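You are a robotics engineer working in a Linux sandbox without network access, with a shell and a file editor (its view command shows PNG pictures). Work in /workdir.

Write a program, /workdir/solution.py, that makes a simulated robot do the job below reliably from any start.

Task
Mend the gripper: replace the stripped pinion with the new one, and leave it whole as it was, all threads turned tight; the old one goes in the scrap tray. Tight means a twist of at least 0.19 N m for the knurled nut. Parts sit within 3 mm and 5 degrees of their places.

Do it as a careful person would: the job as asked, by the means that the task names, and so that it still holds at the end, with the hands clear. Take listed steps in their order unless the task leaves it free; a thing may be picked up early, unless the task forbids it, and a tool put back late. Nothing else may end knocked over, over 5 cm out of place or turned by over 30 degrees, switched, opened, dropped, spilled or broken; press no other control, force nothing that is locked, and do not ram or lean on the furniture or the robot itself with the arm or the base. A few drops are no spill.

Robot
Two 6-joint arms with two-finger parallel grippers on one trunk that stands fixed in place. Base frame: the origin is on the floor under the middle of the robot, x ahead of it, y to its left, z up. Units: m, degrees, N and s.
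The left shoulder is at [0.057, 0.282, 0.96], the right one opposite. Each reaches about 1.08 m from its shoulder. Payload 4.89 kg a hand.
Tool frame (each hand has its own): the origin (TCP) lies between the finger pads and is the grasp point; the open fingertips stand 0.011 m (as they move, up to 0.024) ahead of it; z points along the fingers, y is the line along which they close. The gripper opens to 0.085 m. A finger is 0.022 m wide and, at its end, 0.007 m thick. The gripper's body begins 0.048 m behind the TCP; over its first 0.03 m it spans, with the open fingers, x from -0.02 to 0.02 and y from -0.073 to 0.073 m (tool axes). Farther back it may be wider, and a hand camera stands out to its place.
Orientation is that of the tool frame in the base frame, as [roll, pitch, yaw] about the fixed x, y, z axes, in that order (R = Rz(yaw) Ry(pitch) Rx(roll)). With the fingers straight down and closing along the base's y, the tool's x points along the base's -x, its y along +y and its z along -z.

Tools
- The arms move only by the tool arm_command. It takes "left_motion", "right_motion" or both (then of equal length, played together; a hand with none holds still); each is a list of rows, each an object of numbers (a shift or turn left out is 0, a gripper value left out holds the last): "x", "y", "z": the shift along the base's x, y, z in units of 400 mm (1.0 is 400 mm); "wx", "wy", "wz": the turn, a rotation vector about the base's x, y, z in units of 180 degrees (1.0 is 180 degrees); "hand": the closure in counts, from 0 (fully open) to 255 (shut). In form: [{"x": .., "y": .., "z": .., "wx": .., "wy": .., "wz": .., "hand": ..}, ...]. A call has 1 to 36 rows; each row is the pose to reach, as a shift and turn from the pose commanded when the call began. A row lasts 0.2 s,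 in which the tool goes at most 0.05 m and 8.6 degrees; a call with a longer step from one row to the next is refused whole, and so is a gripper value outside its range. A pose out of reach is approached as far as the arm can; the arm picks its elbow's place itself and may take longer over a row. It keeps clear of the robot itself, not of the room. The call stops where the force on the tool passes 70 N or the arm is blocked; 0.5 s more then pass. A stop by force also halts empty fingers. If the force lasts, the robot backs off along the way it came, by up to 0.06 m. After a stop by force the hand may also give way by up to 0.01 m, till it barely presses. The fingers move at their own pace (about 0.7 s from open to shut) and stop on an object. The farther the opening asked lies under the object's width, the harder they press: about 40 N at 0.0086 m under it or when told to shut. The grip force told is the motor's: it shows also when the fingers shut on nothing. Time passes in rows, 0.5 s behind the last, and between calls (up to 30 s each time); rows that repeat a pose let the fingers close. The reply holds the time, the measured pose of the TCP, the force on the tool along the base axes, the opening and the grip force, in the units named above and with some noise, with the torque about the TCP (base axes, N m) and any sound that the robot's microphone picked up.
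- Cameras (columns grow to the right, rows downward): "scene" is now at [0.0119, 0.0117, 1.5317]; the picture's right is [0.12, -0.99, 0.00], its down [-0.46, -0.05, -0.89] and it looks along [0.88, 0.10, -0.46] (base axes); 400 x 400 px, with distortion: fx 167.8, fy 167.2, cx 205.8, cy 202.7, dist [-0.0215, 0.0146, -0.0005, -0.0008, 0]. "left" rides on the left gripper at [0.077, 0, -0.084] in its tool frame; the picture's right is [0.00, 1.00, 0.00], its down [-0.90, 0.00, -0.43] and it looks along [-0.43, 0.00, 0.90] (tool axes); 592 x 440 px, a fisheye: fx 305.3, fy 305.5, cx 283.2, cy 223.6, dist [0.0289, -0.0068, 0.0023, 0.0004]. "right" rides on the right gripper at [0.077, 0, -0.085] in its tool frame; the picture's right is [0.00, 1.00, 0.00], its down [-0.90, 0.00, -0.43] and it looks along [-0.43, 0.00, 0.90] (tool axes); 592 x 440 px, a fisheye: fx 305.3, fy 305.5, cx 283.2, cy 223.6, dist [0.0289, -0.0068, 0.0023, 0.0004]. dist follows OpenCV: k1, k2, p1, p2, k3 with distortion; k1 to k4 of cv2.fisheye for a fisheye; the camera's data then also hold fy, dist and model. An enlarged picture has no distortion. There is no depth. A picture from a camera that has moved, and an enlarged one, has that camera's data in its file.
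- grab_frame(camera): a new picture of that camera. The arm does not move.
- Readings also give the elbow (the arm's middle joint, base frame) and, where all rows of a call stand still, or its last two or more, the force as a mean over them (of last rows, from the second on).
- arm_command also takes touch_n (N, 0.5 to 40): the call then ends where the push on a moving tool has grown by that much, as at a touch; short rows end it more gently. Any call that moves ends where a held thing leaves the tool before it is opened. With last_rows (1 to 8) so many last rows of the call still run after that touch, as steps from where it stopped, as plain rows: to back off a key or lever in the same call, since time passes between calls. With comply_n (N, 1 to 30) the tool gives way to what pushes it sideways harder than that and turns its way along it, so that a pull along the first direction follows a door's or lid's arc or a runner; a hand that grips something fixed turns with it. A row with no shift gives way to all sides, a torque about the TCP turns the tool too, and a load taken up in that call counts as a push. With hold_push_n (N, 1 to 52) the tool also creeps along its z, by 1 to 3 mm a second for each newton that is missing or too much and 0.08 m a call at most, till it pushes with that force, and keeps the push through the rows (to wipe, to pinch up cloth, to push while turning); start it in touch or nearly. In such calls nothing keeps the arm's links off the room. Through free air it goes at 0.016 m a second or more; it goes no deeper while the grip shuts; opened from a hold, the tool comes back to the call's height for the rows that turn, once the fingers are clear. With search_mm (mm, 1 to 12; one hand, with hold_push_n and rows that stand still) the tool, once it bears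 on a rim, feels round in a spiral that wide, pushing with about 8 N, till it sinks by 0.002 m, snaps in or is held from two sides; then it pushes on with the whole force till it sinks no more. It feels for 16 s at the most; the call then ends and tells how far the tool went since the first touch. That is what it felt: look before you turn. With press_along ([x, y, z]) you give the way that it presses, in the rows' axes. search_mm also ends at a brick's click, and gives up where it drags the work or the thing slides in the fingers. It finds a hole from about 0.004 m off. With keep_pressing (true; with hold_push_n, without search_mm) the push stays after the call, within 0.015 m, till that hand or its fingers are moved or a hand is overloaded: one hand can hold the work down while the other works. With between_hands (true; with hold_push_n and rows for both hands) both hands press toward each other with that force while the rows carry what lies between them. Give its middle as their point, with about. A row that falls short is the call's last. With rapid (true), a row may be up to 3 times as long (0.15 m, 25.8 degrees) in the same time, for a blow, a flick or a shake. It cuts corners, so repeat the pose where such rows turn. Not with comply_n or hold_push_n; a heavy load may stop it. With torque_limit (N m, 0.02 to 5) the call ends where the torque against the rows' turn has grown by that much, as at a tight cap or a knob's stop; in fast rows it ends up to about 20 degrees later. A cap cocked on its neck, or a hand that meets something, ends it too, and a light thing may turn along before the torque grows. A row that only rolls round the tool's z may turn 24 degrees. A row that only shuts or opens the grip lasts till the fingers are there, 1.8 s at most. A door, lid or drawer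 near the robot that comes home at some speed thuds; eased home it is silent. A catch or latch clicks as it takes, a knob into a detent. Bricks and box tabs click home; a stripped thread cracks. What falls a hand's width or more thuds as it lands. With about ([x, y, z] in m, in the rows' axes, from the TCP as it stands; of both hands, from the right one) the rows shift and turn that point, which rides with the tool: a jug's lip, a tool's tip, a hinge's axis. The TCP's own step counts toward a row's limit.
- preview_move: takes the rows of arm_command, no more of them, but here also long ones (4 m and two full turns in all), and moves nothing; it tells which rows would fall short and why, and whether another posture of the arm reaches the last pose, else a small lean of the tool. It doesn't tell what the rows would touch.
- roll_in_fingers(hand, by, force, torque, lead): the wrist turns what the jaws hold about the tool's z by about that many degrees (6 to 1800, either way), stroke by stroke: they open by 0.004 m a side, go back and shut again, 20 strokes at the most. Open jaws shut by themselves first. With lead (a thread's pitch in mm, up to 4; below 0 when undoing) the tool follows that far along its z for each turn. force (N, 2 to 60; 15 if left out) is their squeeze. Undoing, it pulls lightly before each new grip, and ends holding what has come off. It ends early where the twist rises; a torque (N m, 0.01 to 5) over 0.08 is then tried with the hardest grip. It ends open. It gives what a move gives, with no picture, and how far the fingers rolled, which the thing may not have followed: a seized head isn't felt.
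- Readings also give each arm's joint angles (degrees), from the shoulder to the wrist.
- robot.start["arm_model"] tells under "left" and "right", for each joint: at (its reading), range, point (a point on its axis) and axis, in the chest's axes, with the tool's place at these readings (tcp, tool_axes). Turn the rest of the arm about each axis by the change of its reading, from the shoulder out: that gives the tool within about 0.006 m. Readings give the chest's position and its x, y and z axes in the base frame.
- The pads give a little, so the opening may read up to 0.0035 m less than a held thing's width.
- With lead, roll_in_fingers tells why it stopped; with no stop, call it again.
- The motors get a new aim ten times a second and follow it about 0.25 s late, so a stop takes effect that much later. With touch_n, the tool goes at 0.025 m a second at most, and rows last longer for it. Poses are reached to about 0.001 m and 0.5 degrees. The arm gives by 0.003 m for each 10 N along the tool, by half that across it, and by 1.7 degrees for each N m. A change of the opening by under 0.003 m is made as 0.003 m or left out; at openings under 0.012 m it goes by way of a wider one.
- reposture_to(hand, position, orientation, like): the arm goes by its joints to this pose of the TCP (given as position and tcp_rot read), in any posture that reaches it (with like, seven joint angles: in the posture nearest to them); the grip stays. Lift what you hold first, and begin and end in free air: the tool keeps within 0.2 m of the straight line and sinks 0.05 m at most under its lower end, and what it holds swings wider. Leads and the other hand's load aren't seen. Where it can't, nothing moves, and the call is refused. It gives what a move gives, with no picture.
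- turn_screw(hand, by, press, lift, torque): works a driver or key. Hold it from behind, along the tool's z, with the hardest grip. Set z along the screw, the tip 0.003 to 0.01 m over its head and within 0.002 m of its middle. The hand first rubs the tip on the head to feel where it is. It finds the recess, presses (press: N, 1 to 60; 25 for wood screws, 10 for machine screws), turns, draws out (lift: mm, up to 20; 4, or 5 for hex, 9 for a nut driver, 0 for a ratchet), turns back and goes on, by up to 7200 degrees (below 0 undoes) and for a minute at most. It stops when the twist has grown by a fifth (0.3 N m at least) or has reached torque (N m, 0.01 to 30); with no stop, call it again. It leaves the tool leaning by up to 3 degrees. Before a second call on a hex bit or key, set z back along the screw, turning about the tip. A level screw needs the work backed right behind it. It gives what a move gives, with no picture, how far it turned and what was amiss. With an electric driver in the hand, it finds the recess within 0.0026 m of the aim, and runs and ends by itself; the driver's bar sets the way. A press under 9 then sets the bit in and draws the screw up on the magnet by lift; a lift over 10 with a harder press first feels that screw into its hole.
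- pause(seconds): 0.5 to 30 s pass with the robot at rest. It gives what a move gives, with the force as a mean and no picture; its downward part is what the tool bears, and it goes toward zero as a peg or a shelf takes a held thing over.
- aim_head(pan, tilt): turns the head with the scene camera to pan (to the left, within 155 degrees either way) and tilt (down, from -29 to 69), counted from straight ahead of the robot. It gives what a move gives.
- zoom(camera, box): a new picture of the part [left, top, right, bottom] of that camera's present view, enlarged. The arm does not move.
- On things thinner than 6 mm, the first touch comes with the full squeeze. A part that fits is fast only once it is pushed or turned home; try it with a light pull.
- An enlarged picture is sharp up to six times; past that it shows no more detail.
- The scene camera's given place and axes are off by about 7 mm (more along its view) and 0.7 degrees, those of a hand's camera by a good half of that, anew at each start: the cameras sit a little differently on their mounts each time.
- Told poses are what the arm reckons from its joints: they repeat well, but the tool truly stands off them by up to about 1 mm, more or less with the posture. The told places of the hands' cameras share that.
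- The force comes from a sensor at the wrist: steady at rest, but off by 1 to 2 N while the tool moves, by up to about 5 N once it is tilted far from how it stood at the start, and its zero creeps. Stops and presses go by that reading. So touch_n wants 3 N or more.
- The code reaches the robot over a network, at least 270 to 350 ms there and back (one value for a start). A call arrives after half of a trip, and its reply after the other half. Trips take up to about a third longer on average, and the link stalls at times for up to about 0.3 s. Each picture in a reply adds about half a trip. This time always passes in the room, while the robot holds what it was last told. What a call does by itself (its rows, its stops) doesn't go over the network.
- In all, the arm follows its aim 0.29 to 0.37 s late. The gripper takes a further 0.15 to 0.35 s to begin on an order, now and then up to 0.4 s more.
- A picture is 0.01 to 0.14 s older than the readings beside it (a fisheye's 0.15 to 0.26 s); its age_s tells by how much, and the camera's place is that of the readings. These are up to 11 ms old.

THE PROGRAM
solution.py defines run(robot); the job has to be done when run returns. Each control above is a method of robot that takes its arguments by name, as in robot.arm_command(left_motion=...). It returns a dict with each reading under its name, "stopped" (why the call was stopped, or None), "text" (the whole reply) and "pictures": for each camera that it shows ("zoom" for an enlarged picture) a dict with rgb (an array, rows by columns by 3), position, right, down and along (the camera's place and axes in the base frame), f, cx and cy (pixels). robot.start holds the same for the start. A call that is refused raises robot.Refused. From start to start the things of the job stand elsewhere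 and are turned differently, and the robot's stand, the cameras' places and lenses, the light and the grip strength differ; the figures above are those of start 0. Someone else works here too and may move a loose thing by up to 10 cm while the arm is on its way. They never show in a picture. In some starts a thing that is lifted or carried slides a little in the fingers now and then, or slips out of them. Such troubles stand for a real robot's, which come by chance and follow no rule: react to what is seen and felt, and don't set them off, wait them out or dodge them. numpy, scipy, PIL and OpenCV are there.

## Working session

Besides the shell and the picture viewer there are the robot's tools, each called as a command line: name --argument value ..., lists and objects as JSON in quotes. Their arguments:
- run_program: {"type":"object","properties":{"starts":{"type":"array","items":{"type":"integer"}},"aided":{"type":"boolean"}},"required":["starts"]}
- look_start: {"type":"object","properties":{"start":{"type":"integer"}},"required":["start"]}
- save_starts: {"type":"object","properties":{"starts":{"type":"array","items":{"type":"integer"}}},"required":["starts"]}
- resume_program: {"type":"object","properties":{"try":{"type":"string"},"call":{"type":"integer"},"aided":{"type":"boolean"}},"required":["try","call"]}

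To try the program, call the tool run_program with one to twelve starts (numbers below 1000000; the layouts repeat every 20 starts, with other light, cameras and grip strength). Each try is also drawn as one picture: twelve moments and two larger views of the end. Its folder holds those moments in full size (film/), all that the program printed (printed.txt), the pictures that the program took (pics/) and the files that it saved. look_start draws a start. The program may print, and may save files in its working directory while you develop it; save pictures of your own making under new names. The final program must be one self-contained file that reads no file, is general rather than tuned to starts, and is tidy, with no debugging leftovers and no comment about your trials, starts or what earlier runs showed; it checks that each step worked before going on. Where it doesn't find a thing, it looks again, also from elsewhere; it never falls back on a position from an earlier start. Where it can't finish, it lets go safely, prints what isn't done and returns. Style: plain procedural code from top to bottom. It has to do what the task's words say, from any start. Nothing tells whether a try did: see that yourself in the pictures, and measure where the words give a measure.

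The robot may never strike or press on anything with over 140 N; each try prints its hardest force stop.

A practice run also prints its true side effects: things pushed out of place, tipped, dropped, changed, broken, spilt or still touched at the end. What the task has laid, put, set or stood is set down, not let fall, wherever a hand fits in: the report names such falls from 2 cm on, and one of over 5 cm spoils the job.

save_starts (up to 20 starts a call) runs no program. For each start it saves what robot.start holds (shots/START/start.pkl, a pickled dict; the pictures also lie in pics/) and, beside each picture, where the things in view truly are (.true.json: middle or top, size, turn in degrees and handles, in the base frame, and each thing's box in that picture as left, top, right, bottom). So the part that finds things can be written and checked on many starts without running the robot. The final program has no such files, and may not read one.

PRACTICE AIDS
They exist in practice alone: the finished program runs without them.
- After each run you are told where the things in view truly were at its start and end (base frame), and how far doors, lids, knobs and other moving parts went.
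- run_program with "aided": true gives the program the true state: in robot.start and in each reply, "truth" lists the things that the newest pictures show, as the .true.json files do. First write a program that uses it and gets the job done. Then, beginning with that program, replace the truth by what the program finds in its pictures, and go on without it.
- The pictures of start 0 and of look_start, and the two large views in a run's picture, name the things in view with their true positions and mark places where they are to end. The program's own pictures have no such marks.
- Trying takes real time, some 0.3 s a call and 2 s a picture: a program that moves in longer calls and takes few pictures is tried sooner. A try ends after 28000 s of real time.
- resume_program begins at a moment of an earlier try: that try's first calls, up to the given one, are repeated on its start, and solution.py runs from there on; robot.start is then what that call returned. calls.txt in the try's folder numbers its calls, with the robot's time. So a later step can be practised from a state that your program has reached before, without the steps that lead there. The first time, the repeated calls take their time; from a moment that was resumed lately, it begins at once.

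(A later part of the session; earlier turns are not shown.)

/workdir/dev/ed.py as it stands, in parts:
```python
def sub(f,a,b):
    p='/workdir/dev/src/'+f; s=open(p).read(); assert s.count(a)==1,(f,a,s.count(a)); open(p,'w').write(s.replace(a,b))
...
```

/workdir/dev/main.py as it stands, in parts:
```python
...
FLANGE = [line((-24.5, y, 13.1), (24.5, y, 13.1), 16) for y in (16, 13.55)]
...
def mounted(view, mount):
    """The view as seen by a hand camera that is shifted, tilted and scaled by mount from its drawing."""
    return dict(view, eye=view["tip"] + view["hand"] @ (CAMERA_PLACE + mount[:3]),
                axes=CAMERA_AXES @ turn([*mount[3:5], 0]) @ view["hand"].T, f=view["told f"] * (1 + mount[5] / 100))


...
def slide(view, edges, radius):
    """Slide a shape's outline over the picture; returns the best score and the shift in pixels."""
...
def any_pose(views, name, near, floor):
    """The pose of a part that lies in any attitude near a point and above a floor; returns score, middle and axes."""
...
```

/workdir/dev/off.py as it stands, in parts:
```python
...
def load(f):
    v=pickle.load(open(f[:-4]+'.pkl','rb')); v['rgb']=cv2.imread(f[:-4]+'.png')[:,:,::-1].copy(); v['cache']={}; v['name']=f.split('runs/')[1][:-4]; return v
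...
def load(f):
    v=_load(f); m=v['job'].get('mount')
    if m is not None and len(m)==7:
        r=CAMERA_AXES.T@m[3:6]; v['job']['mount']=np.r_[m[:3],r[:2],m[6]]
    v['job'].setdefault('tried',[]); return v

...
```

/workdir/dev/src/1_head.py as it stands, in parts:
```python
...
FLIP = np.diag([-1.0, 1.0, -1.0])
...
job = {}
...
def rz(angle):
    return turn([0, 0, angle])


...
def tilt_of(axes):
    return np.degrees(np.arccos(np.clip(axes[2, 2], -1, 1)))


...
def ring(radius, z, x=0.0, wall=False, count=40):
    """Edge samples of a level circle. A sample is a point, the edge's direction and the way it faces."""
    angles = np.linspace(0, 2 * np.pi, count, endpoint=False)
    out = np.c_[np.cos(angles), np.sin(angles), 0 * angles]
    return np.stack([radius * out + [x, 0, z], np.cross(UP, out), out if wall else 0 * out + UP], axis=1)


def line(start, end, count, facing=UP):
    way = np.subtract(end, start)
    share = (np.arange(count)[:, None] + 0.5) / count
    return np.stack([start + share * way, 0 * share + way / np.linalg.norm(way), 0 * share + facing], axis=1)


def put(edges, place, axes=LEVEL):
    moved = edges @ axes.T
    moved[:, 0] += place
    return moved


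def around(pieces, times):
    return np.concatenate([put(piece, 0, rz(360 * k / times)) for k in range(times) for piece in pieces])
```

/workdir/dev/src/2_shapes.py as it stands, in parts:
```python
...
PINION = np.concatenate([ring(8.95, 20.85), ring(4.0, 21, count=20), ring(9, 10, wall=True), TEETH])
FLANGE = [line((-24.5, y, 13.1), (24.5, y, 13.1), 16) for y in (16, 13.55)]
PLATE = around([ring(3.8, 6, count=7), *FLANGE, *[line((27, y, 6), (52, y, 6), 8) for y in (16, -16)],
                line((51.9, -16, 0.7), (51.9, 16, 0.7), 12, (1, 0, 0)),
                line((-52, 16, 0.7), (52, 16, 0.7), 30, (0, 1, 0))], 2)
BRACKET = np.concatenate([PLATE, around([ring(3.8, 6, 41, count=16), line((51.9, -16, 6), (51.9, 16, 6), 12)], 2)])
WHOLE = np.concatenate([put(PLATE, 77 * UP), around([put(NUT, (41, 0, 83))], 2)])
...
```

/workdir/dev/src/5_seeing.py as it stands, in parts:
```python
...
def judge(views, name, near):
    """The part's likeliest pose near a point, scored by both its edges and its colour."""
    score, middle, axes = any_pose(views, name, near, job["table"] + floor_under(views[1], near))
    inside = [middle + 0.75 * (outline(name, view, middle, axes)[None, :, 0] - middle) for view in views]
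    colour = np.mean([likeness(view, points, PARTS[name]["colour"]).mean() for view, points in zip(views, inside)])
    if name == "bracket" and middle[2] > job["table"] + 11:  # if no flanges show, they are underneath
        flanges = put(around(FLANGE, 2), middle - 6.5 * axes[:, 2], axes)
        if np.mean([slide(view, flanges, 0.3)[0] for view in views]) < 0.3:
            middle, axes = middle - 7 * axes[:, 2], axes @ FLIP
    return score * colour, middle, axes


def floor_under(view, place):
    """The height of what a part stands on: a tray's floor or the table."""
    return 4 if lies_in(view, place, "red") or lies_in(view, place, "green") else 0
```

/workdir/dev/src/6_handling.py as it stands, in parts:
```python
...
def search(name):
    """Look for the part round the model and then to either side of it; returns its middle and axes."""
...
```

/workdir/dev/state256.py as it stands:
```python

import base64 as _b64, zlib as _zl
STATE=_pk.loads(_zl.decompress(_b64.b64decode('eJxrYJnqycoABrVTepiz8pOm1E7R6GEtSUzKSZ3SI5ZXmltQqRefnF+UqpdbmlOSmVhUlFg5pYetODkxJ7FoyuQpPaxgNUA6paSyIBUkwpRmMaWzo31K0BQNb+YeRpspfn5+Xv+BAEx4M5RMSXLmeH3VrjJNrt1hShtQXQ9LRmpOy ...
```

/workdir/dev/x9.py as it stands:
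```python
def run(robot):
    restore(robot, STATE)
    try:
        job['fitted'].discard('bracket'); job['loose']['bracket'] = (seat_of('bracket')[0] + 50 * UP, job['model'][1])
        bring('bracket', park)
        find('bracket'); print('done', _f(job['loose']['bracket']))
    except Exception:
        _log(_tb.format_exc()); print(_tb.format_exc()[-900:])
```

```bash
cd /workdir/runs/041_start256; grep -v "^ *[0-9.]* *\(LOOK\|< floor\|T \(rack\|knur\|strip\|new\|brass\|grip\)\|\. travel\|> examine\|< examine\|> search\|< search\|< patches\|< locate\|> view_model\)" log.txt | grep -v "  T \(rack\|knur\|strip\|new\|brass\|grip\)" | cut -c1-200 | uniq -f1 | sed 's/(v[0-9]*_examine,v[0-9]*_examine,//' | head -150
```

```text
 284.0 > bring(bracket,park)
 284.0  > find(bracket)
 284.0   > seen_on_peg(bracket)
 285.3        T shaft bracket [727, 28, 802] yaw 89.0 tilt 180
 285.3       T shaft bracket [727, 28, 802] yaw 89.0 tilt 180
 285.3   < seen_on_peg = False
 288.5       T shaft bracket [727, 28, 802] yaw 89.0 tilt 180
 298.1        T shaft bracket [727, 28, 802] yaw 89.0 tilt 180
 306.0     < judge(v008_examine),bracket,[728.59,28.84,786.3]) = (0.373,[726.85,28.64,801.3],R(0.0,179.5))
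 306.0   > stand_up(bracket,[726.85,28.64,801.3],R(0.0,179.5))
 306.0    ! usable there is no room to grip the bracket
 306.0    > shove([726.85,28.64,801.3],R(0.0,179.5))
 306.0     < usable(bracket,(([794.85,28.64,797.3],R(180.0,0.0),0),([794.85,28.64,797.3],R(-0.0,0.0),0),([794.85,28.64,797.3],R(-90.0,0.0),0),([794.85,28.64,797.3],R(90.0,0.0),0))) = (([794.85,28.64,7
 331.2     . shove 16 [794.9, 28.4, 797.1] e [0.1, -0.3, -0.2] R(-0.0,0.1) j6 -22 F [0.3, 0.0, 0.7] Tz 0.01 w 14.8 g 0.0  
 334.5     . shove 12 [773.7, 29.3, 797.3] e [-0.1, 0.6, -0.0] R(-0.0,0.1) j6 -23 F [0.9, -0.2, -0.4] Tz 0.01 w 14.8 g 0.0  
 335.6     . shove 1 [776.6, 29.0, 797.5] e [-0.2, 0.3, 0.2] R(-0.0,0.1) j6 -23 F [0.5, -0.3, -0.1] Tz -0.01 w 14.8 g 0.1  
 337.2    . rise 3 [776.5, 28.8, 874.6] e [-0.3, 0.1, -0.2] R(-0.0,0.1) j6 -23 F [0.1, -0.1, -0.6] Tz 0.0 w 14.8 g 0.0  
 339.5       T shaft bracket [711, 28, 801] yaw 90.0 tilt 178
 349.0        T shaft bracket [711, 28, 801] yaw 90.0 tilt 178
 357.0     < judge(v014_examine),bracket,[714.61,26.7,806.3]) = (0.374,[710.5,28.49,800.73],R(-146.6,174.8))
 357.0   > stand_up(bracket,[710.5,28.49,800.73],R(-146.6,174.8))
 357.0    < usable(bracket,(([713.5,28.49,795.53],R(0.0,30.0),32),([707.5,28.49,795.53],R(180.0,30.0),32),([710.5,28.49,794.73],R(0.0,0.0),32),([710.5,28.49,794.73],R(180.0,0.0),32),..60)) = (([662.5,
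 357.0    > straddle(bracket,(([662.5,28.49,798.73],R(0.0,0.0),32))){'slack': '8'}
 379.8     . straddle 6 [662.5, 28.2, 820.6] e [-0.0, -0.2, -0.1] R(-0.3,0.2) j6 -27 F [0.3, -0.1, 0.0] Tz 0.01 w 42.4 g 0.0  
 381.9     . straddle 6 [662.4, 28.3, 798.9] e [-0.1, -0.1, 0.2] R(-0.3,0.2) j6 -27 F [0.4, -0.1, 0.0] Tz 0.01 w 42.4 g 0.1  
 383.7     . squeeze 2 [662.4, 28.2, 799.0] e [-0.1, -0.2, 0.3] R(-0.3,0.3) j6 -27 F [0.49, -0.14, 0.3] Tz 0.0 w 32.0 g 41.7  
 385.2    . stand_up 3 [662.4, 24.9, 799.5] e [-0.2, 0.2, -0.2] R(-0.2,0.3) j6 -26 F [0.4, 0.3, -0.5] Tz 0.03 w 32.0 g 41.7  
 388.4    . lift 11 [662.0, 24.6, 840.0] e [-0.6, -0.0, -0.2] R(-0.3,0.2) j6 -26 F [0.2, 0.2, -1.2] Tz -0.01 w 32.0 g 41.7  
 389.7    . rise 2 [662.0, 24.5, 874.7] e [-0.6, -0.1, -0.1] R(-0.3,0.2) j6 -26 F [0.4, 0.1, -1.2] Tz -0.01 w 32.0 g 42.0  
 389.7    > park(bracket)
 391.0        T shaft bracket [715, 51, 876] yaw 91.0 tilt 178
 391.0     < free_spots(v015_park,table,[650.88,100.06,739.8],72,..6) = []
 391.0     < free_spots(v015_park,table,[650.88,100.06,739.8],72,..6) = arr(767, 3)
 391.0     > set_down([599.78,109.55,739.8],R(90.6,1.5))
 401.0      . set_down 13 [600.2, 61.3, 751.5] e [-0.0, -0.2, 0.6] R(90.2,1.5) j6 59 F [0.6, 0.0, 0.1] Tz 0.01 w 32.0 g 41.9  
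 402.5      . set_down 7 [600.1, 61.5, 749.7] e [-0.1, -0.1, 7.8] R(90.2,1.3) j6 59 F [-0.2, -0.3, -0.3] Tz -0.01 w 32.0 g 41.9 stopped in row 4 (right hand): the force on the tool changed by as much 
 404.0      . set_down 1 [600.1, 61.5, 749.8] e [0.0, 0.0, 0.1] R(90.2,1.3) j6 59 F [-0.11, -0.36, 0.01] Tz 0.01 w 42.8 g 0.2  
 405.6      . set_down 3 [600.1, 62.0, 775.4] e [0.0, -0.2, 0.7] R(90.2,1.3) j6 59 F [0.6, -0.1, -0.6] Tz -0.03 w 42.8 g 0.0  
 407.3    . rise 4 [599.8, 62.1, 875.3] e [-0.4, -0.1, 0.5] R(90.2,1.3) j6 59 F [0.3, 0.1, -0.9] Tz -0.01 w 42.8 g 0.0  
 410.9       T shaft bracket [600, 109, 746] yaw -180.0 tilt 180
 420.4        T shaft bracket [600, 109, 746] yaw -180.0 tilt 180
 428.4     < judge(v021_examine),bracket,[599.78,109.55,746.3]) = (0.459,[599.78,109.35,751.7],R(90.0,4.5))
 428.4   > inspect(bracket,[599.78,109.35,745.2],R(90.0,4.5))
 428.4    < usable(bracket,(([599.78,109.35,747.7],R(90.0,0.0),31.8),([584.98,109.35,752.7],R(90.0,0.0),2.5),([614.58,109.35,752.7],R(90.0,0.0),2.5),([599.78,145.35,747.7],R(90.0,0.0),31.8),..14)) = (
 447.9    . move 8 [599.5, 109.5, 885.2] e [-0.3, -0.0, 0.4] R(90.4,0.3) j6 56 F [0.3, 0.1, -0.2] Tz 0.0 w 58.8 g 0.1  
 453.9    . inspect 10 [599.8, 109.9, 788.5] e [0.0, 0.6, 0.8] R(90.4,0.3) j6 56 F [0.5, -0.1, 0.3] Tz 0.02 w 42.8 g 0.1  
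 453.9       T shaft bracket [600, 109, 746] yaw -180.0 tilt 180
 453.9   < inspect = False
 456.3    . rise 3 [599.5, 109.6, 875.3] e [-0.3, 0.3, 0.5] R(90.4,0.3) j6 56 F [0.5, 0.3, -0.3] Tz -0.01 w 42.8 g 0.1  
 458.3       T shaft bracket [600, 109, 746] yaw -180.0 tilt 180
 466.3    < judge(v025_examine),bracket,[599.78,109.35,751.7]) = (0.466,[599.58,109.35,752.9],R(90.0,1.5))
 466.3   > stand_up(bracket,[599.58,109.35,752.9],R(90.0,1.5))
 466.3    < usable(bracket,(([599.58,109.35,746.9],R(90.0,0.0),32),([599.58,109.35,746.9],R(-90.0,0.0),32),([599.58,112.35,747.7],R(90.0,30.0),32),([599.58,106.35,747.7],R(-90.0,30.0),32),..60)) = (([
 466.3    > straddle(bracket,(([599.58,109.35,746.9],R(90.0,0.0),32),([599.58,145.35,746.9],R(90.0,0.0),32),([599.58,73.35,746.9],R(-90.0,0.0),32),([599.58,139.44,746.45],R(90.0,25.0),32),..9)){'slack
 486.6     . move 8 [599.5, 109.4, 884.8] e [-0.3, 0.0, 0.0] R(90.6,0.2) j6 56 F [0.4, -0.2, 0.0] Tz 0.0 w 58.8 g 0.0  
 493.8     . straddle 11 [599.5, 109.8, 769.3] e [-0.1, 0.4, 0.4] R(90.5,0.2) j6 56 F [0.2, 0.2, 0.4] Tz 0.02 w 42.8 g 0.1  
 495.9     . straddle 6 [599.6, 109.6, 747.5] e [0.0, 0.2, 0.6] R(90.5,0.2) j6 56 F [0.3, -0.1, 0.2] Tz 0.01 w 42.8 g 0.0  
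 498.3     . squeeze 2 [599.6, 109.5, 747.5] e [0.0, 0.2, 0.6] R(90.5,0.3) j6 56 F [0.12, 0.0, 0.42] Tz 0.0 w 32.0 g 42.0  
 500.2    . rise 5 [599.2, 109.4, 875.4] e [-0.4, 0.0, 0.6] R(90.5,0.2) j6 56 F [0.4, -0.2, -1.0] Tz -0.02 w 32.0 g 42.0  
 500.2    > park(bracket)
 503.8        T shaft bracket [666, 50, 874] yaw 91.0 tilt 180
 503.8     < free_spots(v026_park,table,[650.88,100.06,739.8],72,..6) = []
 503.8     < free_spots(v026_park,table,[650.88,100.06,739.8],72,..6) = arr(790, 3)
 503.8     > set_down([603.78,109.59,739.8],R(90.6,0.0))
 514.3      . set_down 14 [604.2, 110.1, 747.9] e [0.4, 0.5, 3.2] R(90.7,0.4) j6 56 F [0.9, 0.0, 0.9] Tz 0.01 w 32.0 g 41.5 stopped in row 14 (right hand): the force on the tool changed by as much as 
 515.8      . set_down 1 [604.2, 110.1, 747.9] e [0.0, 0.0, 0.0] R(90.8,0.4) j6 56 F [0.57, -0.23, 0.14] Tz 0.01 w 42.8 g 0.1  
 517.4      . set_down 3 [604.3, 109.9, 772.1] e [0.1, -0.2, -0.8] R(90.8,0.4) j6 56 F [0.4, 0.0, -0.8] Tz -0.01 w 42.8 g 0.1  
 519.1    . rise 4 [604.0, 109.8, 874.5] e [-0.2, -0.3, -0.3] R(90.8,0.4) j6 56 F [0.3, -0.1, -0.4] Tz 0.0 w 42.8 g 0.0  
 522.7       T shaft bracket [605, 109, 746] yaw -179.0 tilt 180
 532.0        T shaft bracket [605, 109, 746] yaw -179.0 tilt 180
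 540.0     < judge(v032_examine),bracket,[603.78,109.59,746.3]) = (0.483,[603.98,109.89,752.7],R(-88.5,3.0))
 540.0   > inspect(bracket,[603.98,109.89,746.2],R(91.5,3.0))
 540.0    < usable(bracket,(([603.98,109.89,748.7],R(91.5,0.0),31.8),([589.18,109.51,753.7],R(91.5,0.0),2.5),([618.77,110.28,753.7],R(91.5,0.0),2.5),([603.04,145.88,748.7],R(91.5,0.0),31.8),..14)) = (
 559.7    . move 8 [603.6, 109.7, 884.6] e [-0.2, 0.1, -0.2] R(91.9,0.3) j6 58 F [0.6, -0.2, -0.5] Tz 0.02 w 58.8 g 0.0  
 566.2    . inspect 10 [603.8, 109.6, 788.3] e [-0.2, -0.3, -0.4] R(91.8,0.3) j6 58 F [0.1, -0.3, 0.0] Tz 0.03 w 42.8 g 0.1  
 566.2       T shaft bracket [605, 109, 746] yaw -179.0 tilt 180
 566.2   < inspect = False
 568.7    . rise 3 [603.5, 109.5, 874.6] e [-0.5, -0.4, -0.2] R(91.8,0.3) j6 58 F [0.2, 0.1, -1.0] Tz 0.0 w 42.8 g 0.1  
 570.7       T shaft bracket [605, 109, 746] yaw -179.0 tilt 180
 578.6    < judge(v036_examine),bracket,[603.98,109.89,752.7]) = (0.485,[603.78,109.49,752.1],R(91.5,3.0))
 578.6   > stand_up(bracket,[603.78,109.49,752.1],R(91.5,3.0))
 578.6    < usable(bracket,(([603.78,109.49,746.1],R(91.5,0.0),32),([603.78,109.49,746.1],R(-88.5,0.0),32),([603.7,112.49,747.3],R(91.5,30.0),32),([603.86,106.49,747.3],R(-88.5,30.0),32),..60)) = (([6
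 578.6    > straddle(bracket,(([603.78,109.49,746.1],R(91.5,0.0),32),([602.83,145.48,746.1],R(91.5,0.0),32),([604.72,73.51,746.1],R(-88.5,0.0),32),([602.99,139.57,746.45],R(91.5,25.0),32),..9)){'slack
 598.5     . move 8 [603.7, 109.5, 884.6] e [-0.3, -0.4, -0.2] R(91.9,0.1) j6 58 F [0.2, -0.7, 0.1] Tz -0.01 w 58.8 g 0.0  
 605.1     . straddle 11 [603.3, 109.3, 767.6] e [-0.5, -0.2, -0.5] R(91.8,0.1) j6 58 F [0.0, -0.5, -0.1] Tz 0.01 w 42.8 g 0.0  
 607.2     . straddle 6 [603.1, 109.4, 745.8] e [-0.7, -0.1, -0.3] R(91.8,0.1) j6 58 F [0.8, -0.4, 0.1] Tz 0.0 w 42.8 g 0.1  
 609.0     . squeeze 2 [603.2, 109.4, 745.9] e [-0.5, -0.1, -0.2] R(91.8,0.1) j6 58 F [0.62, 0.03, 0.37] Tz 0.0 w 32.0 g 42.1  
 610.9    . rise 5 [603.3, 109.1, 874.3] e [-0.5, -0.4, -0.5] R(91.8,0.1) j6 58 F [0.0, 0.1, -1.3] Tz -0.01 w 32.0 g 41.9  
 610.9    > park(bracket)
 614.4        T shaft bracket [667, 49, 875] yaw 91.0 tilt 180
 614.4     < free_spots(v037_park,table,[650.88,100.06,739.8],72,..6) = []
 614.4     < free_spots(v037_park,table,[650.88,100.06,739.8],72,..6) = arr(848, 3)
 614.4     > set_down([603.78,109.59,739.8],R(90.6,0.1))
 624.9      . set_down 13 [603.4, 109.5, 745.8] e [-0.4, -0.1, 0.7] R(90.5,0.1) j6 56 F [0.1, -0.2, -0.4] Tz 0.01 w 32.0 g 41.6 stopped in row 13 (right hand): the force on the tool changed by as much
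 626.2      . set_down 1 [603.4, 109.5, 745.8] e [0.0, 0.0, 0.0] R(90.5,0.1) j6 56 F [0.37, -0.23, -0.25] Tz 0.01 w 42.8 g 0.0  
 627.8      . set_down 3 [603.5, 109.4, 770.8] e [0.1, -0.1, 0.0] R(90.5,0.1) j6 56 F [0.2, 0.0, -1.2] Tz -0.02 w 42.8 g 0.2  
 629.5    . rise 4 [603.4, 109.4, 875.1] e [0.0, -0.1, 0.3] R(90.5,0.1) j6 56 F [0.3, -0.5, -0.8] Tz -0.02 w 42.8 g 0.0  
 650.6     < judge(v043_examine),bracket,[601.76,111.57,746.3]) = (0.473,[603.16,109.97,752.7],R(-88.5,3.0))
 650.6   > inspect(bracket,[603.16,109.97,746.2],R(91.5,3.0))
 650.6    < usable(bracket,(([603.16,109.97,748.7],R(91.5,0.0),31.8),([588.36,109.59,753.7],R(91.5,0.0),2.5),([617.95,110.36,753.7],R(91.5,0.0),2.5),([602.22,145.96,748.7],R(91.5,0.0),31.8),..14)) = (
 671.3    . move 8 [601.9, 112.0, 885.2] e [0.2, 0.4, 0.4] R(91.7,0.3) j6 58 F [0.5, -0.6, -0.6] Tz 0.01 w 58.8 g 0.0  
 677.9    . inspect 10 [603.0, 110.1, 788.8] e [-0.1, 0.1, 0.1] R(91.7,0.3) j6 58 F [0.3, -0.3, -0.1] Tz 0.0 w 42.8 g 0.0  
 677.9   < inspect = False
 680.3    . rise 3 [603.2, 110.0, 874.2] e [-0.0, 0.0, -0.6] R(91.7,0.2) j6 58 F [0.0, 0.0, -0.5] Tz -0.02 w 42.8 g 0.1  
 689.7    < judge(v047_examine),bracket,[603.16,109.97,752.7]) = (0.489,[603.56,109.97,751.9],R(-88.5,3.0))
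 689.7   > stand_up(bracket,[603.56,109.97,751.9],R(-88.5,3.0))
 689.7    < usable(bracket,(([603.56,109.97,745.9],R(-88.5,0.0),32),([603.56,109.97,745.9],R(91.5,0.0),32),([603.64,106.97,747.3],R(-88.5,30.0),32),([603.48,112.97,747.3],R(91.5,30.0),32),..60)) = (([
 689.7    > straddle(bracket,(([603.56,109.97,745.9],R(-88.5,0.0),32),([604.5,73.99,745.9],R(-88.5,0.0),32),([602.61,145.96,745.9],R(91.5,0.0),32),([604.35,79.89,746.45],R(-88.5,25.0),32),..9)){'slack
 711.9     . straddle 12 [604.0, 110.1, 767.6] e [0.4, 0.1, -0.3] R(-88.2,0.3) j6 -122 F [0.2, -0.2, 0.3] Tz 0.0 w 42.8 g 0.0  
 714.0     . straddle 6 [604.0, 110.3, 745.5] e [0.4, 0.3, -0.4] R(-88.2,0.3) j6 -122 F [0.1, -0.3, 0.1] Tz 0.01 w 42.8 g 0.1  
 715.9     . squeeze 2 [604.0, 110.4, 745.8] e [0.4, 0.4, -0.1] R(-88.2,0.3) j6 -122 F [0.1, -0.02, 0.42] Tz 0.01 w 32.0 g 41.9  
 717.9    . rise 5 [603.4, 109.6, 874.3] e [-0.2, -0.4, -0.5] R(-88.2,0.3) j6 -122 F [0.3, 0.0, -1.1] Tz -0.02 w 32.0 g 42.0  
 717.9    > park(bracket)
 721.4        T shaft bracket [668, 50, 876] yaw -89.0 tilt 180
 721.4     < free_spots(v048_park,table,[650.88,100.06,739.8],72,..6) = []
 721.4     < free_spots(v048_park,table,[650.88,100.06,739.8],72,..6) = arr(865, 3)
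 721.4     > set_down([603.78,109.59,739.8],R(90.6,0.1))
 731.6      . set_down 13 [604.0, 109.9, 745.7] e [0.2, 0.4, 0.6] R(90.5,0.1) j6 56 F [0.2, -0.1, 0.6] Tz 0.0 w 32.0 g 42.0  
 732.9      . set_down 7 [604.0, 109.8, 745.7] e [0.2, 0.3, 9.6] R(90.5,0.1) j6 56 F [0.7, -0.5, 0.8] Tz 0.0 w 32.0 g 42.1 stopped in row 3 (right hand): the force on the tool changed by as much as wa
 734.4      . set_down 1 [604.0, 109.9, 745.7] e [-0.0, 0.1, 0.0] R(91.0,0.1) j6 57 F [0.2, -0.49, 0.17] Tz 0.0 w 42.8 g 0.0  
 736.0      . set_down 3 [604.1, 109.8, 770.7] e [0.1, -0.0, 0.0] R(91.0,0.1) j6 57 F [0.1, -0.2, -0.6] Tz -0.02 w 42.8 g 0.0  
 736.0  ! find the bracket can't be stood upright
 736.0  > recover()
 737.1   . recover 1 [604.1, 109.9, 770.9] e [0.1, 0.1, 0.2] R(91.0,0.1) j6 57 F [0.08, -0.33, -0.4] Tz 0.0 w 42.8 g 0.1  
 738.9   . rise 4 [603.9, 109.6, 874.5] e [-0.1, -0.2, -0.3] R(91.0,0.1) j6 57 F [-0.1, -0.3, -0.7] Tz -0.02 w 42.8 g 0.0  
 738.9  > find(bracket)
 738.9   > inspect(bracket,[603.78,109.59,739.8],R(90.5,0.0))
 738.9    < usable(bracket,(([603.78,109.59,742.3],R(90.5,0.0),31.8),([588.98,109.46,747.3],R(90.5,0.0),2.5),([618.58,109.72,747.3],R(90.5,0.0),2.5),([603.46,145.59,742.3],R(90.5,0.0),31.8),..14)) = (
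 745.1    . inspect 11 [603.9, 109.2, 782.6] e [0.2, -0.4, 0.3] R(91.0,0.1) j6 57 F [-0.1, -0.6, 0.4] Tz -0.01 w 42.8 g 0.1  
 745.1       T shaft bracket [605, 110, 746] yaw 1.0 tilt 180
 745.1   < inspect = False
 747.5    . rise 4 [603.7, 108.9, 875.0] e [-0.0, -0.7, 0.2] R(91.0,0.1) j6 57 F [-0.2, -0.7, -0.6] Tz -0.02 w 42.8 g 0.1  
 751.0       T shaft bracket [605, 110, 746] yaw 1.0 tilt 180
 760.3        T shaft bracket [605, 110, 746] yaw 1.0 tilt 180
 768.2     < judge(v055_examine),bracket,[603.76,111.59,746.3]) = (0.481,[603.76,110.69,752.5],R(91.5,3.0))
 768.2   > inspect(bracket,[603.76,110.69,746.0],R(91.5,3.0))
 768.2    < usable(bracket,(([603.76,110.69,748.5],R(91.5,0.0),31.8),([588.96,110.31,753.5],R(91.5,0.0),2.5),([618.55,111.08,753.5],R(91.5,0.0),2.5),([602.82,146.68,748.5],R(91.5,0.0),31.8),..14)) = (
 780.5    . move 8 [603.4, 111.4, 885.1] e [-0.3, -0.2, 0.3] R(92.0,0.2) j6 58 F [0.3, -0.2, -0.1] Tz 0.0 w 58.8 g 0.1  
 787.1    . inspect 10 [603.4, 110.6, 788.3] e [-0.3, -0.1, -0.2] R(92.0,0.2) j6 58 F [0.1, -0.2, -0.1] Tz 0.01 w 42.8 g 0.1  
 787.1       T shaft bracket [605, 110, 746] yaw 1.0 tilt 180
 787.1   < inspect = False
 789.3    . rise 3 [603.6, 110.7, 875.1] e [-0.1, 0.0, 0.3] R(91.9,0.2) j6 58 F [-0.2, -0.3, -0.8] Tz -0.01 w 42.8 g 0.2  
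 791.3       T shaft bracket [605, 110, 746] yaw 1.0 tilt 180
 799.3    < judge(v059_examine),bracket,[603.76,110.69,752.5]) = (0.493,[603.76,110.69,752.5],R(-88.5,3.0))
 799.3   > stand_up(bracket,[603.76,110.69,752.5],R(-88.5,3.0))
 799.3    < usable(bracket,(([603.76,110.69,746.5],R(-88.5,0.0),32),([603.76,110.69,746.5],R(91.5,0.0),32),([603.84,107.69,747.3],R(-88.5,30.0),32),([603.68,113.69,747.3],R(91.5,30.0),32),..60)) = (([
 799.3    > straddle(bracket,(([603.76,110.69,746.5],R(-88.5,0.0),32),([604.7,74.71,746.5],R(-88.5,0.0),32),([602.81,146.68,746.5],R(91.5,0.0),32),([604.55,80.61,746.45],R(-88.5,25.0),32),..9)){'slack
 814.4     . straddle 12 [604.0, 110.4, 768.8] e [0.2, -0.3, 0.3] R(-88.0,0.1) j6 -122 F [0.5, -0.5, 0.3] Tz -0.01 w 42.8 g 0.1  
 816.5     . straddle 6 [604.2, 110.6, 746.2] e [0.4, -0.1, -0.3] R(-88.0,0.0) j6 -122 F [0.3, -0.4, 0.1] Tz -0.01 w 42.8 g 0.1  
 818.3     . squeeze 2 [604.1, 110.6, 746.3] e [0.3, -0.1, -0.2] R(-88.0,0.1) j6 -122 F [0.06, -0.31, 0.52] Tz -0.01 w 32.0 g 42.2  
```

```bash
cd /workdir/runs/041_start256; awk '$1>840 && $1<1010' log.txt | grep -v "^ *[0-9.]* *\(LOOK\|< floor\|> examine\|< examine\|> search\|< search\|< patches\|< locate\|> view_model\|< usable\)" | grep -v "  T \(rack\|knur\|strip\|new\|brass\|grip\)" | cut -c1-220 | uniq -f1 | sed 's/(v[0-9]*_examine,v[0-9]*_examine,//' | head -70; ls | grep park
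```

```text
 842.5    . travel 13 [657.3, -119.4, 969.9] e [-0.7, -0.0, 0.1] R(0.1,0.1) j6 -15 F [0.2, -0.2, -0.6] Tz -0.02 w 42.8 g 0.0  
 842.5       T shaft bracket [604, 109, 746] yaw -180.0 tilt 180
 844.9    . travel 5 [656.8, 0.9, 970.1] e [-0.0, 0.3, 0.3] R(0.2,0.1) j6 -24 F [0.5, -1.0, -0.1] Tz -0.02 w 42.8 g 0.0  
 844.9       T shaft bracket [604, 109, 746] yaw -180.0 tilt 180
 847.3    . travel 5 [654.9, 120.9, 969.7] e [-0.7, 0.3, -0.1] R(0.2,0.1) j6 -32 F [0.5, -0.7, -0.2] Tz -0.01 w 42.8 g 0.0  
 847.3       T shaft bracket [604, 109, 746] yaw -180.0 tilt 180
 851.8     . travel 13 [601.8, 107.9, 885.0] e [0.0, 0.4, 0.2] R(90.8,0.2) j6 57 F [0.9, -0.1, -0.4] Tz -0.01 w 58.8 g 0.1  
 851.8        T shaft bracket [604, 109, 746] yaw -180.0 tilt 180
 855.8     . travel 13 [601.8, 107.8, 884.8] e [0.0, 0.3, 0.0] R(0.8,0.1) j6 -33 F [0.2, -0.3, -0.3] Tz -0.01 w 58.8 g 0.2  
 855.8        T shaft bracket [604, 109, 746] yaw -180.0 tilt 180
 859.8     . travel 13 [601.8, 107.8, 884.9] e [0.0, 0.2, 0.1] R(-89.0,0.0) j6 -123 F [0.4, -0.8, -0.2] Tz -0.01 w 58.8 g 0.1  
 859.8        T shaft bracket [604, 109, 746] yaw -180.0 tilt 180
 859.8     < judge(v066_examine),bracket,[601.8,107.57,746.3]) = (0.443,[603.2,109.87,751.9],R(-90.0,3.0))
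 859.8   > inspect(bracket,[603.2,109.87,745.4],R(90.0,3.0))
 872.2    . move 8 [601.5, 107.8, 885.0] e [-0.3, 0.2, 0.2] R(90.2,0.3) j6 56 F [0.0, -0.1, -0.5] Tz -0.01 w 58.8 g 0.2  
 874.2    . travel 2 [602.4, 110.0, 874.7] e [-0.8, 0.1, -0.1] R(90.2,0.3) j6 56 F [0.1, -0.3, 0.5] Tz -0.01 w 42.8 g 0.2  
 878.8    . inspect 10 [602.8, 110.3, 787.8] e [-0.4, 0.5, -0.1] R(90.2,0.2) j6 56 F [0.0, -0.4, -0.1] Tz 0.01 w 42.8 g 0.0  
 878.8       T shaft bracket [604, 109, 746] yaw -180.0 tilt 180
 878.8   < inspect = False
 881.0    . rise 3 [602.8, 110.2, 874.9] e [-0.4, 0.3, 0.1] R(90.1,0.2) j6 56 F [0.0, -0.9, -0.8] Tz -0.02 w 42.8 g 0.1  
 882.3    . travel 2 [602.9, 110.2, 884.5] e [-0.3, 0.3, -0.3] R(90.7,0.2) j6 57 F [0.3, -0.1, -0.8] Tz -0.03 w 58.8 g 0.1  
 882.3       T shaft bracket [604, 109, 746] yaw -180.0 tilt 180
 886.3    . travel 13 [602.7, 110.1, 884.8] e [-0.5, 0.3, 0.0] R(0.8,0.1) j6 -33 F [0.3, -0.5, -0.7] Tz -0.02 w 58.8 g 0.1  
 886.3       T shaft bracket [604, 109, 746] yaw -180.0 tilt 180
 890.3    . travel 13 [602.9, 110.2, 885.0] e [-0.3, 0.3, 0.2] R(-89.1,0.1) j6 -123 F [0.4, 0.2, -1.0] Tz -0.03 w 58.8 g 0.1  
 890.3       T shaft bracket [604, 109, 746] yaw -180.0 tilt 180
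 890.3    < judge(v070_examine),bracket,[603.2,109.87,751.9]) = (0.451,[603.6,109.47,751.9],R(90.0,4.5))
 890.3   > stand_up(bracket,[603.6,109.47,751.9],R(90.0,4.5))
 890.3    > straddle(bracket,(([603.6,109.47,745.9],R(90.0,0.0),32),([603.6,145.47,745.9],R(90.0,0.0),32),([603.6,73.47,745.9],R(-90.0,0.0),32),([603.6,139.57,746.45],R(90.0,25.0),32),..9)){'slack': '8'}
 903.5     . move 8 [603.2, 110.4, 884.8] e [0.0, 0.5, 0.0] R(90.6,0.4) j6 56 F [0.4, -0.4, -0.6] Tz -0.02 w 58.8 g 0.1  
 905.5     . travel 2 [603.3, 109.1, 875.0] e [-0.3, -0.4, 0.2] R(90.5,0.3) j6 56 F [0.4, -0.3, -0.4] Tz -0.02 w 42.8 g 0.1  
 910.7     . straddle 11 [603.5, 109.4, 767.9] e [-0.1, -0.1, 0.0] R(90.5,0.3) j6 56 F [0.0, -0.3, -0.1] Tz -0.01 w 42.8 g 0.0  
 912.8     . straddle 6 [603.3, 109.6, 745.7] e [-0.3, 0.1, -0.2] R(90.5,0.3) j6 56 F [0.1, -0.1, 0.2] Tz 0.01 w 42.8 g 0.0  
 914.8     . squeeze 2 [603.4, 109.6, 745.7] e [-0.2, 0.1, -0.2] R(90.5,0.2) j6 56 F [0.23, -0.08, 0.17] Tz 0.0 w 32.0 g 41.2  
 916.7    . rise 5 [603.1, 109.6, 874.8] e [-0.5, 0.1, 0.0] R(90.5,0.3) j6 56 F [0.3, -0.6, -1.4] Tz -0.04 w 32.0 g 42.3  
 916.7    > park(bracket)
 920.2     . travel 13 [666.6, 50.2, 874.8] e [0.2, 0.0, 0.0] R(0.9,0.3) j6 -27 F [0.0, -0.2, -0.9] Tz -0.04 w 32.0 g 41.9  
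 920.2        T shaft bracket [667, 50, 875] yaw 91.0 tilt 180
 920.2     < free_spots(v071_park,table,[650.88,100.06,739.8],72,..6) = []
 920.2     < free_spots(v071_park,table,[650.88,100.06,739.8],72,..6) = arr(853, 3)
 920.2     > set_down([603.78,109.59,739.8],R(90.6,0.0))
 924.3      . travel 13 [603.7, 109.6, 874.7] e [-0.1, 0.0, -0.1] R(90.8,0.0) j6 57 F [0.2, -0.9, -1.5] Tz -0.02 w 32.0 g 41.9  
 930.4      . set_down 13 [603.4, 109.6, 745.8] e [-0.4, 0.0, 0.3] R(90.8,0.1) j6 57 F [-0.4, -0.2, 0.8] Tz -0.01 w 32.0 g 42.1  
 931.8      . set_down 7 [603.5, 109.6, 745.8] e [-0.3, 0.0, 9.3] R(90.7,0.1) j6 57 F [0.2, -0.1, 1.0] Tz -0.01 w 32.0 g 41.9 stopped in row 3 (right hand): the force on the tool changed by as much as was asked; the comm
 933.3      . set_down 1 [603.4, 109.6, 745.8] e [-0.1, -0.0, 0.0] R(90.8,0.1) j6 57 F [-0.04, -0.19, 0.25] Tz 0.0 w 42.8 g 0.0  
 934.9      . set_down 3 [603.4, 109.7, 770.6] e [-0.1, 0.1, -0.2] R(90.8,0.1) j6 57 F [0.1, -0.3, -1.4] Tz -0.04 w 42.8 g 0.1  
 936.6    . rise 4 [603.4, 109.4, 874.8] e [-0.1, -0.2, 0.0] R(90.8,0.1) j6 57 F [0.2, -0.3, -0.8] Tz -0.04 w 42.8 g 0.0  
 940.2    . travel 13 [658.3, -119.3, 970.2] e [0.2, 0.1, 0.4] R(0.3,0.2) j6 -15 F [-0.1, -0.1, -0.4] Tz -0.03 w 42.8 g 0.1  
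 942.5    . travel 5 [656.4, 0.5, 969.6] e [-0.5, -0.1, -0.2] R(0.4,0.2) j6 -24 F [0.5, -1.2, -0.8] Tz -0.02 w 42.8 g 0.0  
 944.9    . travel 5 [655.3, 120.2, 969.4] e [-0.4, -0.4, -0.4] R(0.4,0.2) j6 -32 F [0.4, -1.0, -0.4] Tz -0.01 w 42.8 g 0.2  
 949.5     . travel 13 [601.7, 111.9, 885.3] e [-0.1, 0.3, 0.5] R(90.8,0.2) j6 56 F [0.1, -0.3, 0.0] Tz -0.02 w 58.8 g 0.0  
 953.5     . travel 13 [601.6, 112.0, 885.2] e [-0.1, 0.4, 0.4] R(0.7,0.2) j6 -34 F [0.3, -0.5, -0.3] Tz -0.01 w 58.8 g 0.0  
 957.4     . travel 13 [601.7, 111.2, 884.4] e [-0.0, -0.4, -0.4] R(-89.0,0.3) j6 -123 F [0.2, -0.3, -0.5] Tz -0.01 w 58.8 g 0.1  
 957.4     < judge(v077_examine),bracket,[601.76,111.57,746.3]) = (0.489,[602.96,109.67,753.1],R(-88.5,3.0))
 957.4   > inspect(bracket,[602.96,109.67,746.6],R(91.5,3.0))
 972.3    . move 8 [601.9, 111.3, 884.5] e [0.1, -0.3, -0.3] R(91.8,0.1) j6 58 F [0.3, -0.8, -0.4] Tz -0.01 w 58.8 g 0.0  
 973.6    . travel 2 [603.4, 109.5, 874.6] e [0.4, -0.2, -0.2] R(91.8,0.1) j6 58 F [-0.3, -0.3, -0.4] Tz 0.0 w 42.8 g 0.1  
 978.2    . inspect 10 [603.4, 109.6, 789.2] e [0.4, -0.1, 0.1] R(91.8,0.1) j6 58 F [-0.1, -0.3, 0.0] Tz 0.0 w 42.8 g 0.0  
 978.2   < inspect = False
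 980.5    . rise 3 [603.1, 109.8, 875.0] e [0.1, 0.1, 0.2] R(91.8,0.1) j6 58 F [-0.1, -0.5, -0.8] Tz -0.03 w 42.8 g 0.1  
 982.5    . travel 2 [603.2, 109.7, 884.8] e [0.2, -0.0, 0.0] R(90.7,0.1) j6 57 F [0.0, -0.2, -1.3] Tz -0.03 w 58.8 g 0.0  
 986.4    . travel 13 [603.2, 109.8, 885.0] e [0.2, 0.1, 0.2] R(0.9,0.1) j6 -33 F [0.1, -0.5, -1.4] Tz -0.02 w 58.8 g 0.0  
 990.4    . travel 13 [603.2, 109.9, 885.1] e [0.3, 0.3, 0.3] R(-89.2,0.2) j6 -123 F [-0.1, -0.9, -0.8] Tz -0.03 w 58.8 g 0.0  
 990.4    < judge(v081_examine),bracket,[602.96,109.67,753.1]) = (0.491,[602.96,109.67,752.5],R(91.5,3.0))
 990.4   > stand_up(bracket,[602.96,109.67,752.5],R(91.5,3.0))
 990.4    > straddle(bracket,(([602.96,109.67,746.5],R(91.5,0.0),32),([602.01,145.66,746.5],R(91.5,0.0),32),([603.9,73.69,746.5],R(-88.5,0.0),32),([602.17,139.75,746.45],R(91.5,25.0),32),..9)){'slack': '8'}
1005.5     . move 8 [603.2, 109.9, 884.8] e [0.2, 0.2, -0.0] R(91.8,0.0) j6 58 F [0.2, -0.4, -0.9] Tz -0.01 w 58.8 g 0.1  
1007.5     . travel 2 [603.0, 109.7, 874.8] e [0.0, 0.0, -0.0] R(91.7,0.0) j6 58 F [0.1, -0.5, 0.0] Tz 0.0 w 42.8 g 0.0  
v015_park.pkl
v015_park.png
v026_park.pkl
v026_park.png
v037_park.pkl
v037_park.png
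v048_park.pkl
v048_park.png
v060_park.pkl
v060_park.png
v071_park.pkl
v071_park.png
v082_park.pkl
v082_park.png
v093_park.pkl
v093_park.png
v094_park.pkl
v094_park.png
```

```bash
cd /workdir/runs/041_start256; n=$(grep -n "slipped" log.txt | head -1 | cut -d: -f1); sed -n "$((n-22)),$((n+2))p" log.txt | grep -v "  T \(rack\|knur\|strip\|new\|brass\|grip\)" | cut -c1-210; python3 - <<'E'
import cv2,numpy as np
ims=[cv2.resize(cv2.imread(f'v0{n}.png'),(600,600)) for n in ('15_park','20_examine','21_examine')]
cv2.imwrite('/tmp/m1.png',np.hstack(ims))
E
```

```text
1135.4     ! set_down something lies where the bracket was to go
1135.4    ! park something lies where the bracket was to go
1135.4   ! stand_up something lies where the bracket was to go
1135.4  ! find something lies where the bracket was to go
1135.4  > recover()
1137.3   . rise 5 [603.7, 109.7, 874.7] e [-0.2, -0.5, -0.1] R(90.6,0.2) j6 56 F [-0.1, -0.5, -1.6] Tz -0.02 w 32.0 g 42.0  
1137.3   > park(bracket)
1140.8    . travel 13 [666.7, 49.9, 874.5] e [0.3, -0.4, -0.3] R(0.9,0.1) j6 -27 F [-0.7, 0.3, -1.7] Tz -0.02 w 32.0 g 41.7  
1140.8    LOOK v094_park
1140.8       T shaft bracket [667, 49, 872] yaw 91.0 tilt 180
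1140.8    < free_spots(v094_park,table,[650.88,100.06,739.8],72,..6) = []
1140.8    < free_spots(v094_park,table,[650.88,100.06,739.8],72,..6) = arr(461, 3)
1140.8    > set_down([633.0,187.89,739.8],R(90.6,0.0))
1143.1     . travel 13 [653.5, 103.6, 874.8] e [20.5, -84.3, 0.0] R(36.0,0.4) j6 4 F [0.1, -1.0, -1.0] Tz -0.01 w 18.8 g 0.1 stopped in row 5 (right hand): the held thing left the tool; the commanded pose is no
1143.1    ! set_down the bracket slipped out of the fingers
1143.1   ! park the bracket slipped out of the fingers
1143.1  ! recover the bracket slipped out of the fingers
```

View /tmp/m1.png

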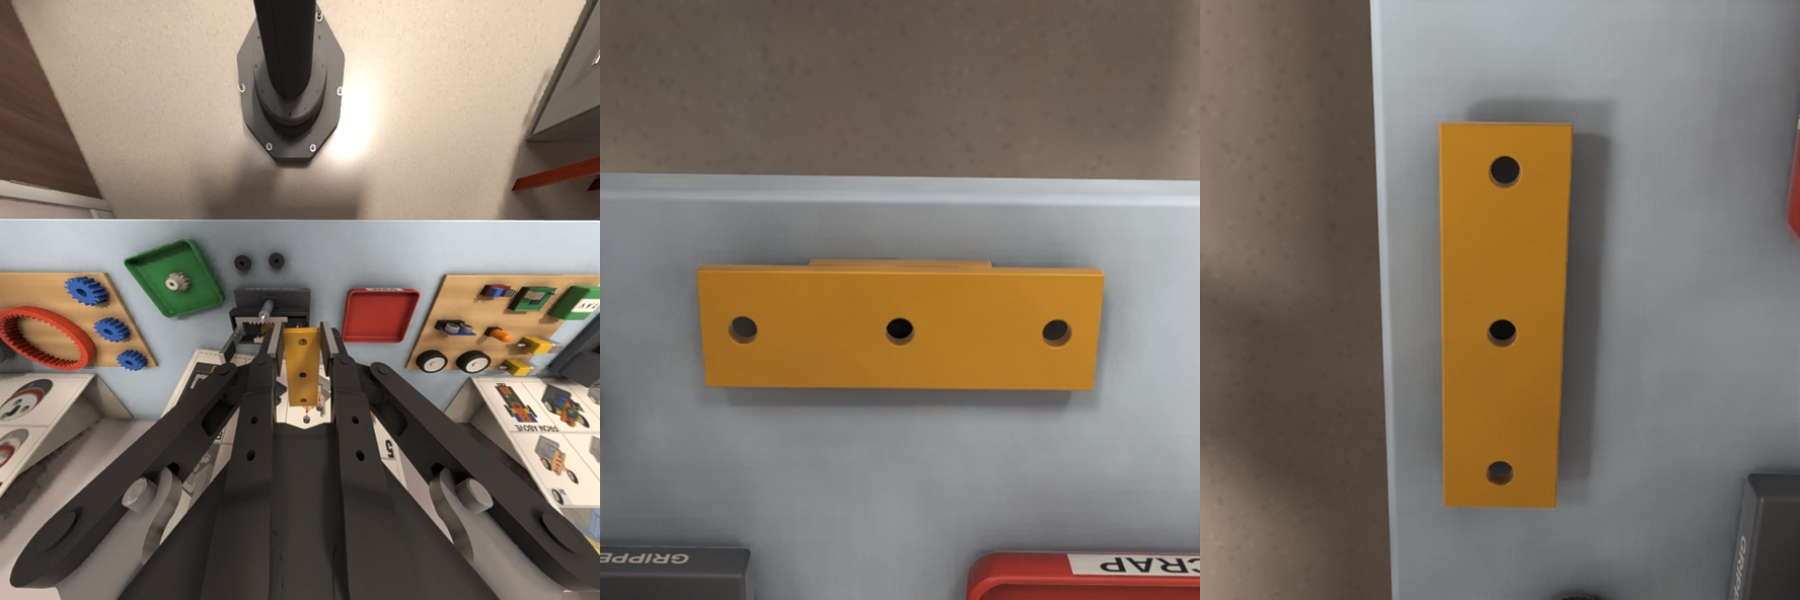

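```bash
cd /workdir/dev; cat > t23.py <<'E'
from off import *
import re
for lg in sorted(glob.glob('/workdir/runs/0[2-4]*/log.txt')):
    n=0
    for l in open(lg):
        m=re.search(r'judge\(\((\w+),(\w+),(\w+)\),bracket,\[(.*?)\]\) = \((.*?),',l)
        if not m or float(m.group(5))<0.1: continue
        n+=1
        if n>(6 if '041_' in lg else 2): break
        d=os.path.dirname(lg)
        views=[load(d+'/'+m.group(k)+'.png') for k in (1,2,3)]
        job.clear(); job.update(views[0]['job']); views=[mounted(v,job['mount']) for v in views]
        near=np.array(eval('['+m.group(4)+']'))
        s,mid,ax=any_pose(views,'bracket',near,job['table']+floor_under(views[1],near))
        place=mid-6.5*ax[:,2]
        sc=np.array([[[slide(v,put(f,place,ax@rz(k)),0.3)[0] for f in FLANGE] for k in (0,180)] for v in views])
        print(d[-12:],'%.2f'%s,np.round((mid-job['model'][0])@job['model'][1],0),'tilt %.0f'%tilt_of(ax),'all %.2f'%sc.mean(),'inner-min %.2f'%sc[:,:,1].min(1).mean(),'inner %.2f'%sc[:,:,1].mean(),'both-min %.2f'%sc.mean(2).min(1).mean(),np.round(sc[:,:,1].ravel(),2),flush=True)
E
timeout 560 python3 t23.py
```

```text
/031_start63 0.53 [-89. 178.   7.] tilt 3 all 0.62 inner-min 0.50 inner 0.66 both-min 0.58 [0.76 0.81 0.37 0.73 0.37 0.89]
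/031_start69 0.38 [-104.  187.    7.] tilt 2 all 0.56 inner-min 0.34 inner 0.57 both-min 0.53 [0.85 0.18 0.72 0.75 0.11 0.83]
/031_start70 0.68 [-80. -99.   5.] tilt 3 all 0.77 inner-min 0.67 inner 0.74 both-min 0.73 [0.82 0.58 0.85 0.72 0.71 0.76]
035_start219 0.76 [-80. 186.   6.] tilt 2 all 0.80 inner-min 0.74 inner 0.77 both-min 0.78 [0.75 0.82 0.73 0.77 0.74 0.84]
040_start254 0.77 [-90. 222.   6.] tilt 0 all 0.81 inner-min 0.73 inner 0.78 both-min 0.79 [0.83 0.74 0.79 0.73 0.84 0.72]
040_start256 0.32 [ 1. 28. 64.] tilt 5 all 0.28 inner-min 0.03 inner 0.15 both-min 0.22 [0.26 0.02 0.07 0.06 0.   0.48]
040_start256 0.42 [ 0. 28. 68.] tilt 0 all 0.18 inner-min 0.01 inner 0.12 both-min 0.11 [ 0.22  0.01  0.12  0.04 -0.02  0.37]
041_start256 0.46 [ 0. 28. 68.] tilt 0 all 0.18 inner-min 0.02 inner 0.14 both-min 0.11 [ 0.3   0.02  0.14  0.06 -0.01  0.33]
041_start256 0.45 [-16.  28.  68.] tilt 5 all 0.20 inner-min 0.01 inner 0.20 both-min 0.12 [ 0.29  0.03  0.27  0.02 -0.01  0.62]
041_start256 0.53 [-126.  110.   12.] tilt 5 all 0.42 inner-min 0.00 inner 0.19 both-min 0.39 [0.12 0.   0.   0.82 0.19 0.01]
041_start256 0.53 [-126.  110.   13.] tilt 2 all 0.39 inner-min 0.00 inner 0.21 both-min 0.33 [ 0.12  0.02 -0.    0.83  0.29  0.  ]
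041_start256 0.56 [-122.  110.   13.] tilt 3 all 0.42 inner-min 0.00 inner 0.21 both-min 0.38 [0.   0.13 0.82 0.   0.   0.28]
041_start256 0.56 [-122.  110.   12.] tilt 3 all 0.42 inner-min 0.00 inner 0.24 both-min 0.40 [ 0.24  0.    0.    0.82  0.39 -0.  ]
```

```bash
cd /workdir/dev; python3 - <<'E'
from ed import sub, fn
sub('5_seeing.py','''    if name == "bracket" and middle[2] > job["table"] + 11:  # if no flanges show, they are underneath
        flanges = put(around(FLANGE, 2), middle - 6.5 * axes[:, 2], axes)
        if np.mean([slide(view, flanges, 0.3)[0] for view in views]) < 0.3:
            middle, axes = middle - 7 * axes[:, 2], axes @ FLIP
''','''    if name == "bracket" and middle[2] > job["table"] + 9.5:  # unless both flanges show, they are underneath
        flanges = [put(FLANGE_EDGE, middle - 6.5 * axes[:, 2], axes @ rz(yaw)) for yaw in (0, 180)]
        if np.mean([min(slide(view, edge, 0.3)[0] for edge in flanges) for view in views]) < 0.15:
            middle, axes = middle - 7 * axes[:, 2], axes @ FLIP
''')
sub('2_shapes.py','''FLANGE = [line((-24.5, y, 13.1), (24.5, y, 13.1), 16) for y in (16, 13.55)]
PLATE = around([ring(3.8, 6, count=7), *FLANGE, *[line((27, y, 6), (52, y, 6), 8) for y in (16, -16)],
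                line((51.9, -16, 0.7), (51.9, 16, 0.7), 12, (1, 0, 0)),
                line((-52, 16, 0.7), (52, 16, 0.7), 30, (0, 1, 0))], 2)
''','''FLANGE_EDGE = line((-24.5, 13.55, 13.1), (24.5, 13.55, 13.1), 16)
PLATE = around([ring(3.8, 6, count=7), line((-24.5, 16, 13.1), (24.5, 16, 13.1), 16), FLANGE_EDGE,
                line((27, 16, 6), (52, 16, 6), 8), line((27, -16, 6), (52, -16, 6), 8),
                line((51.9, -16, 0.7), (51.9, 16, 0.7), 12, (1, 0, 0)),
                line((-52, 16, 0.7), (52, 16, 0.7), 30, (0, 1, 0))], 2)
''')
E
./build.sh dev restore.py state256.py x9.py
```

```text
1423 main.py
```

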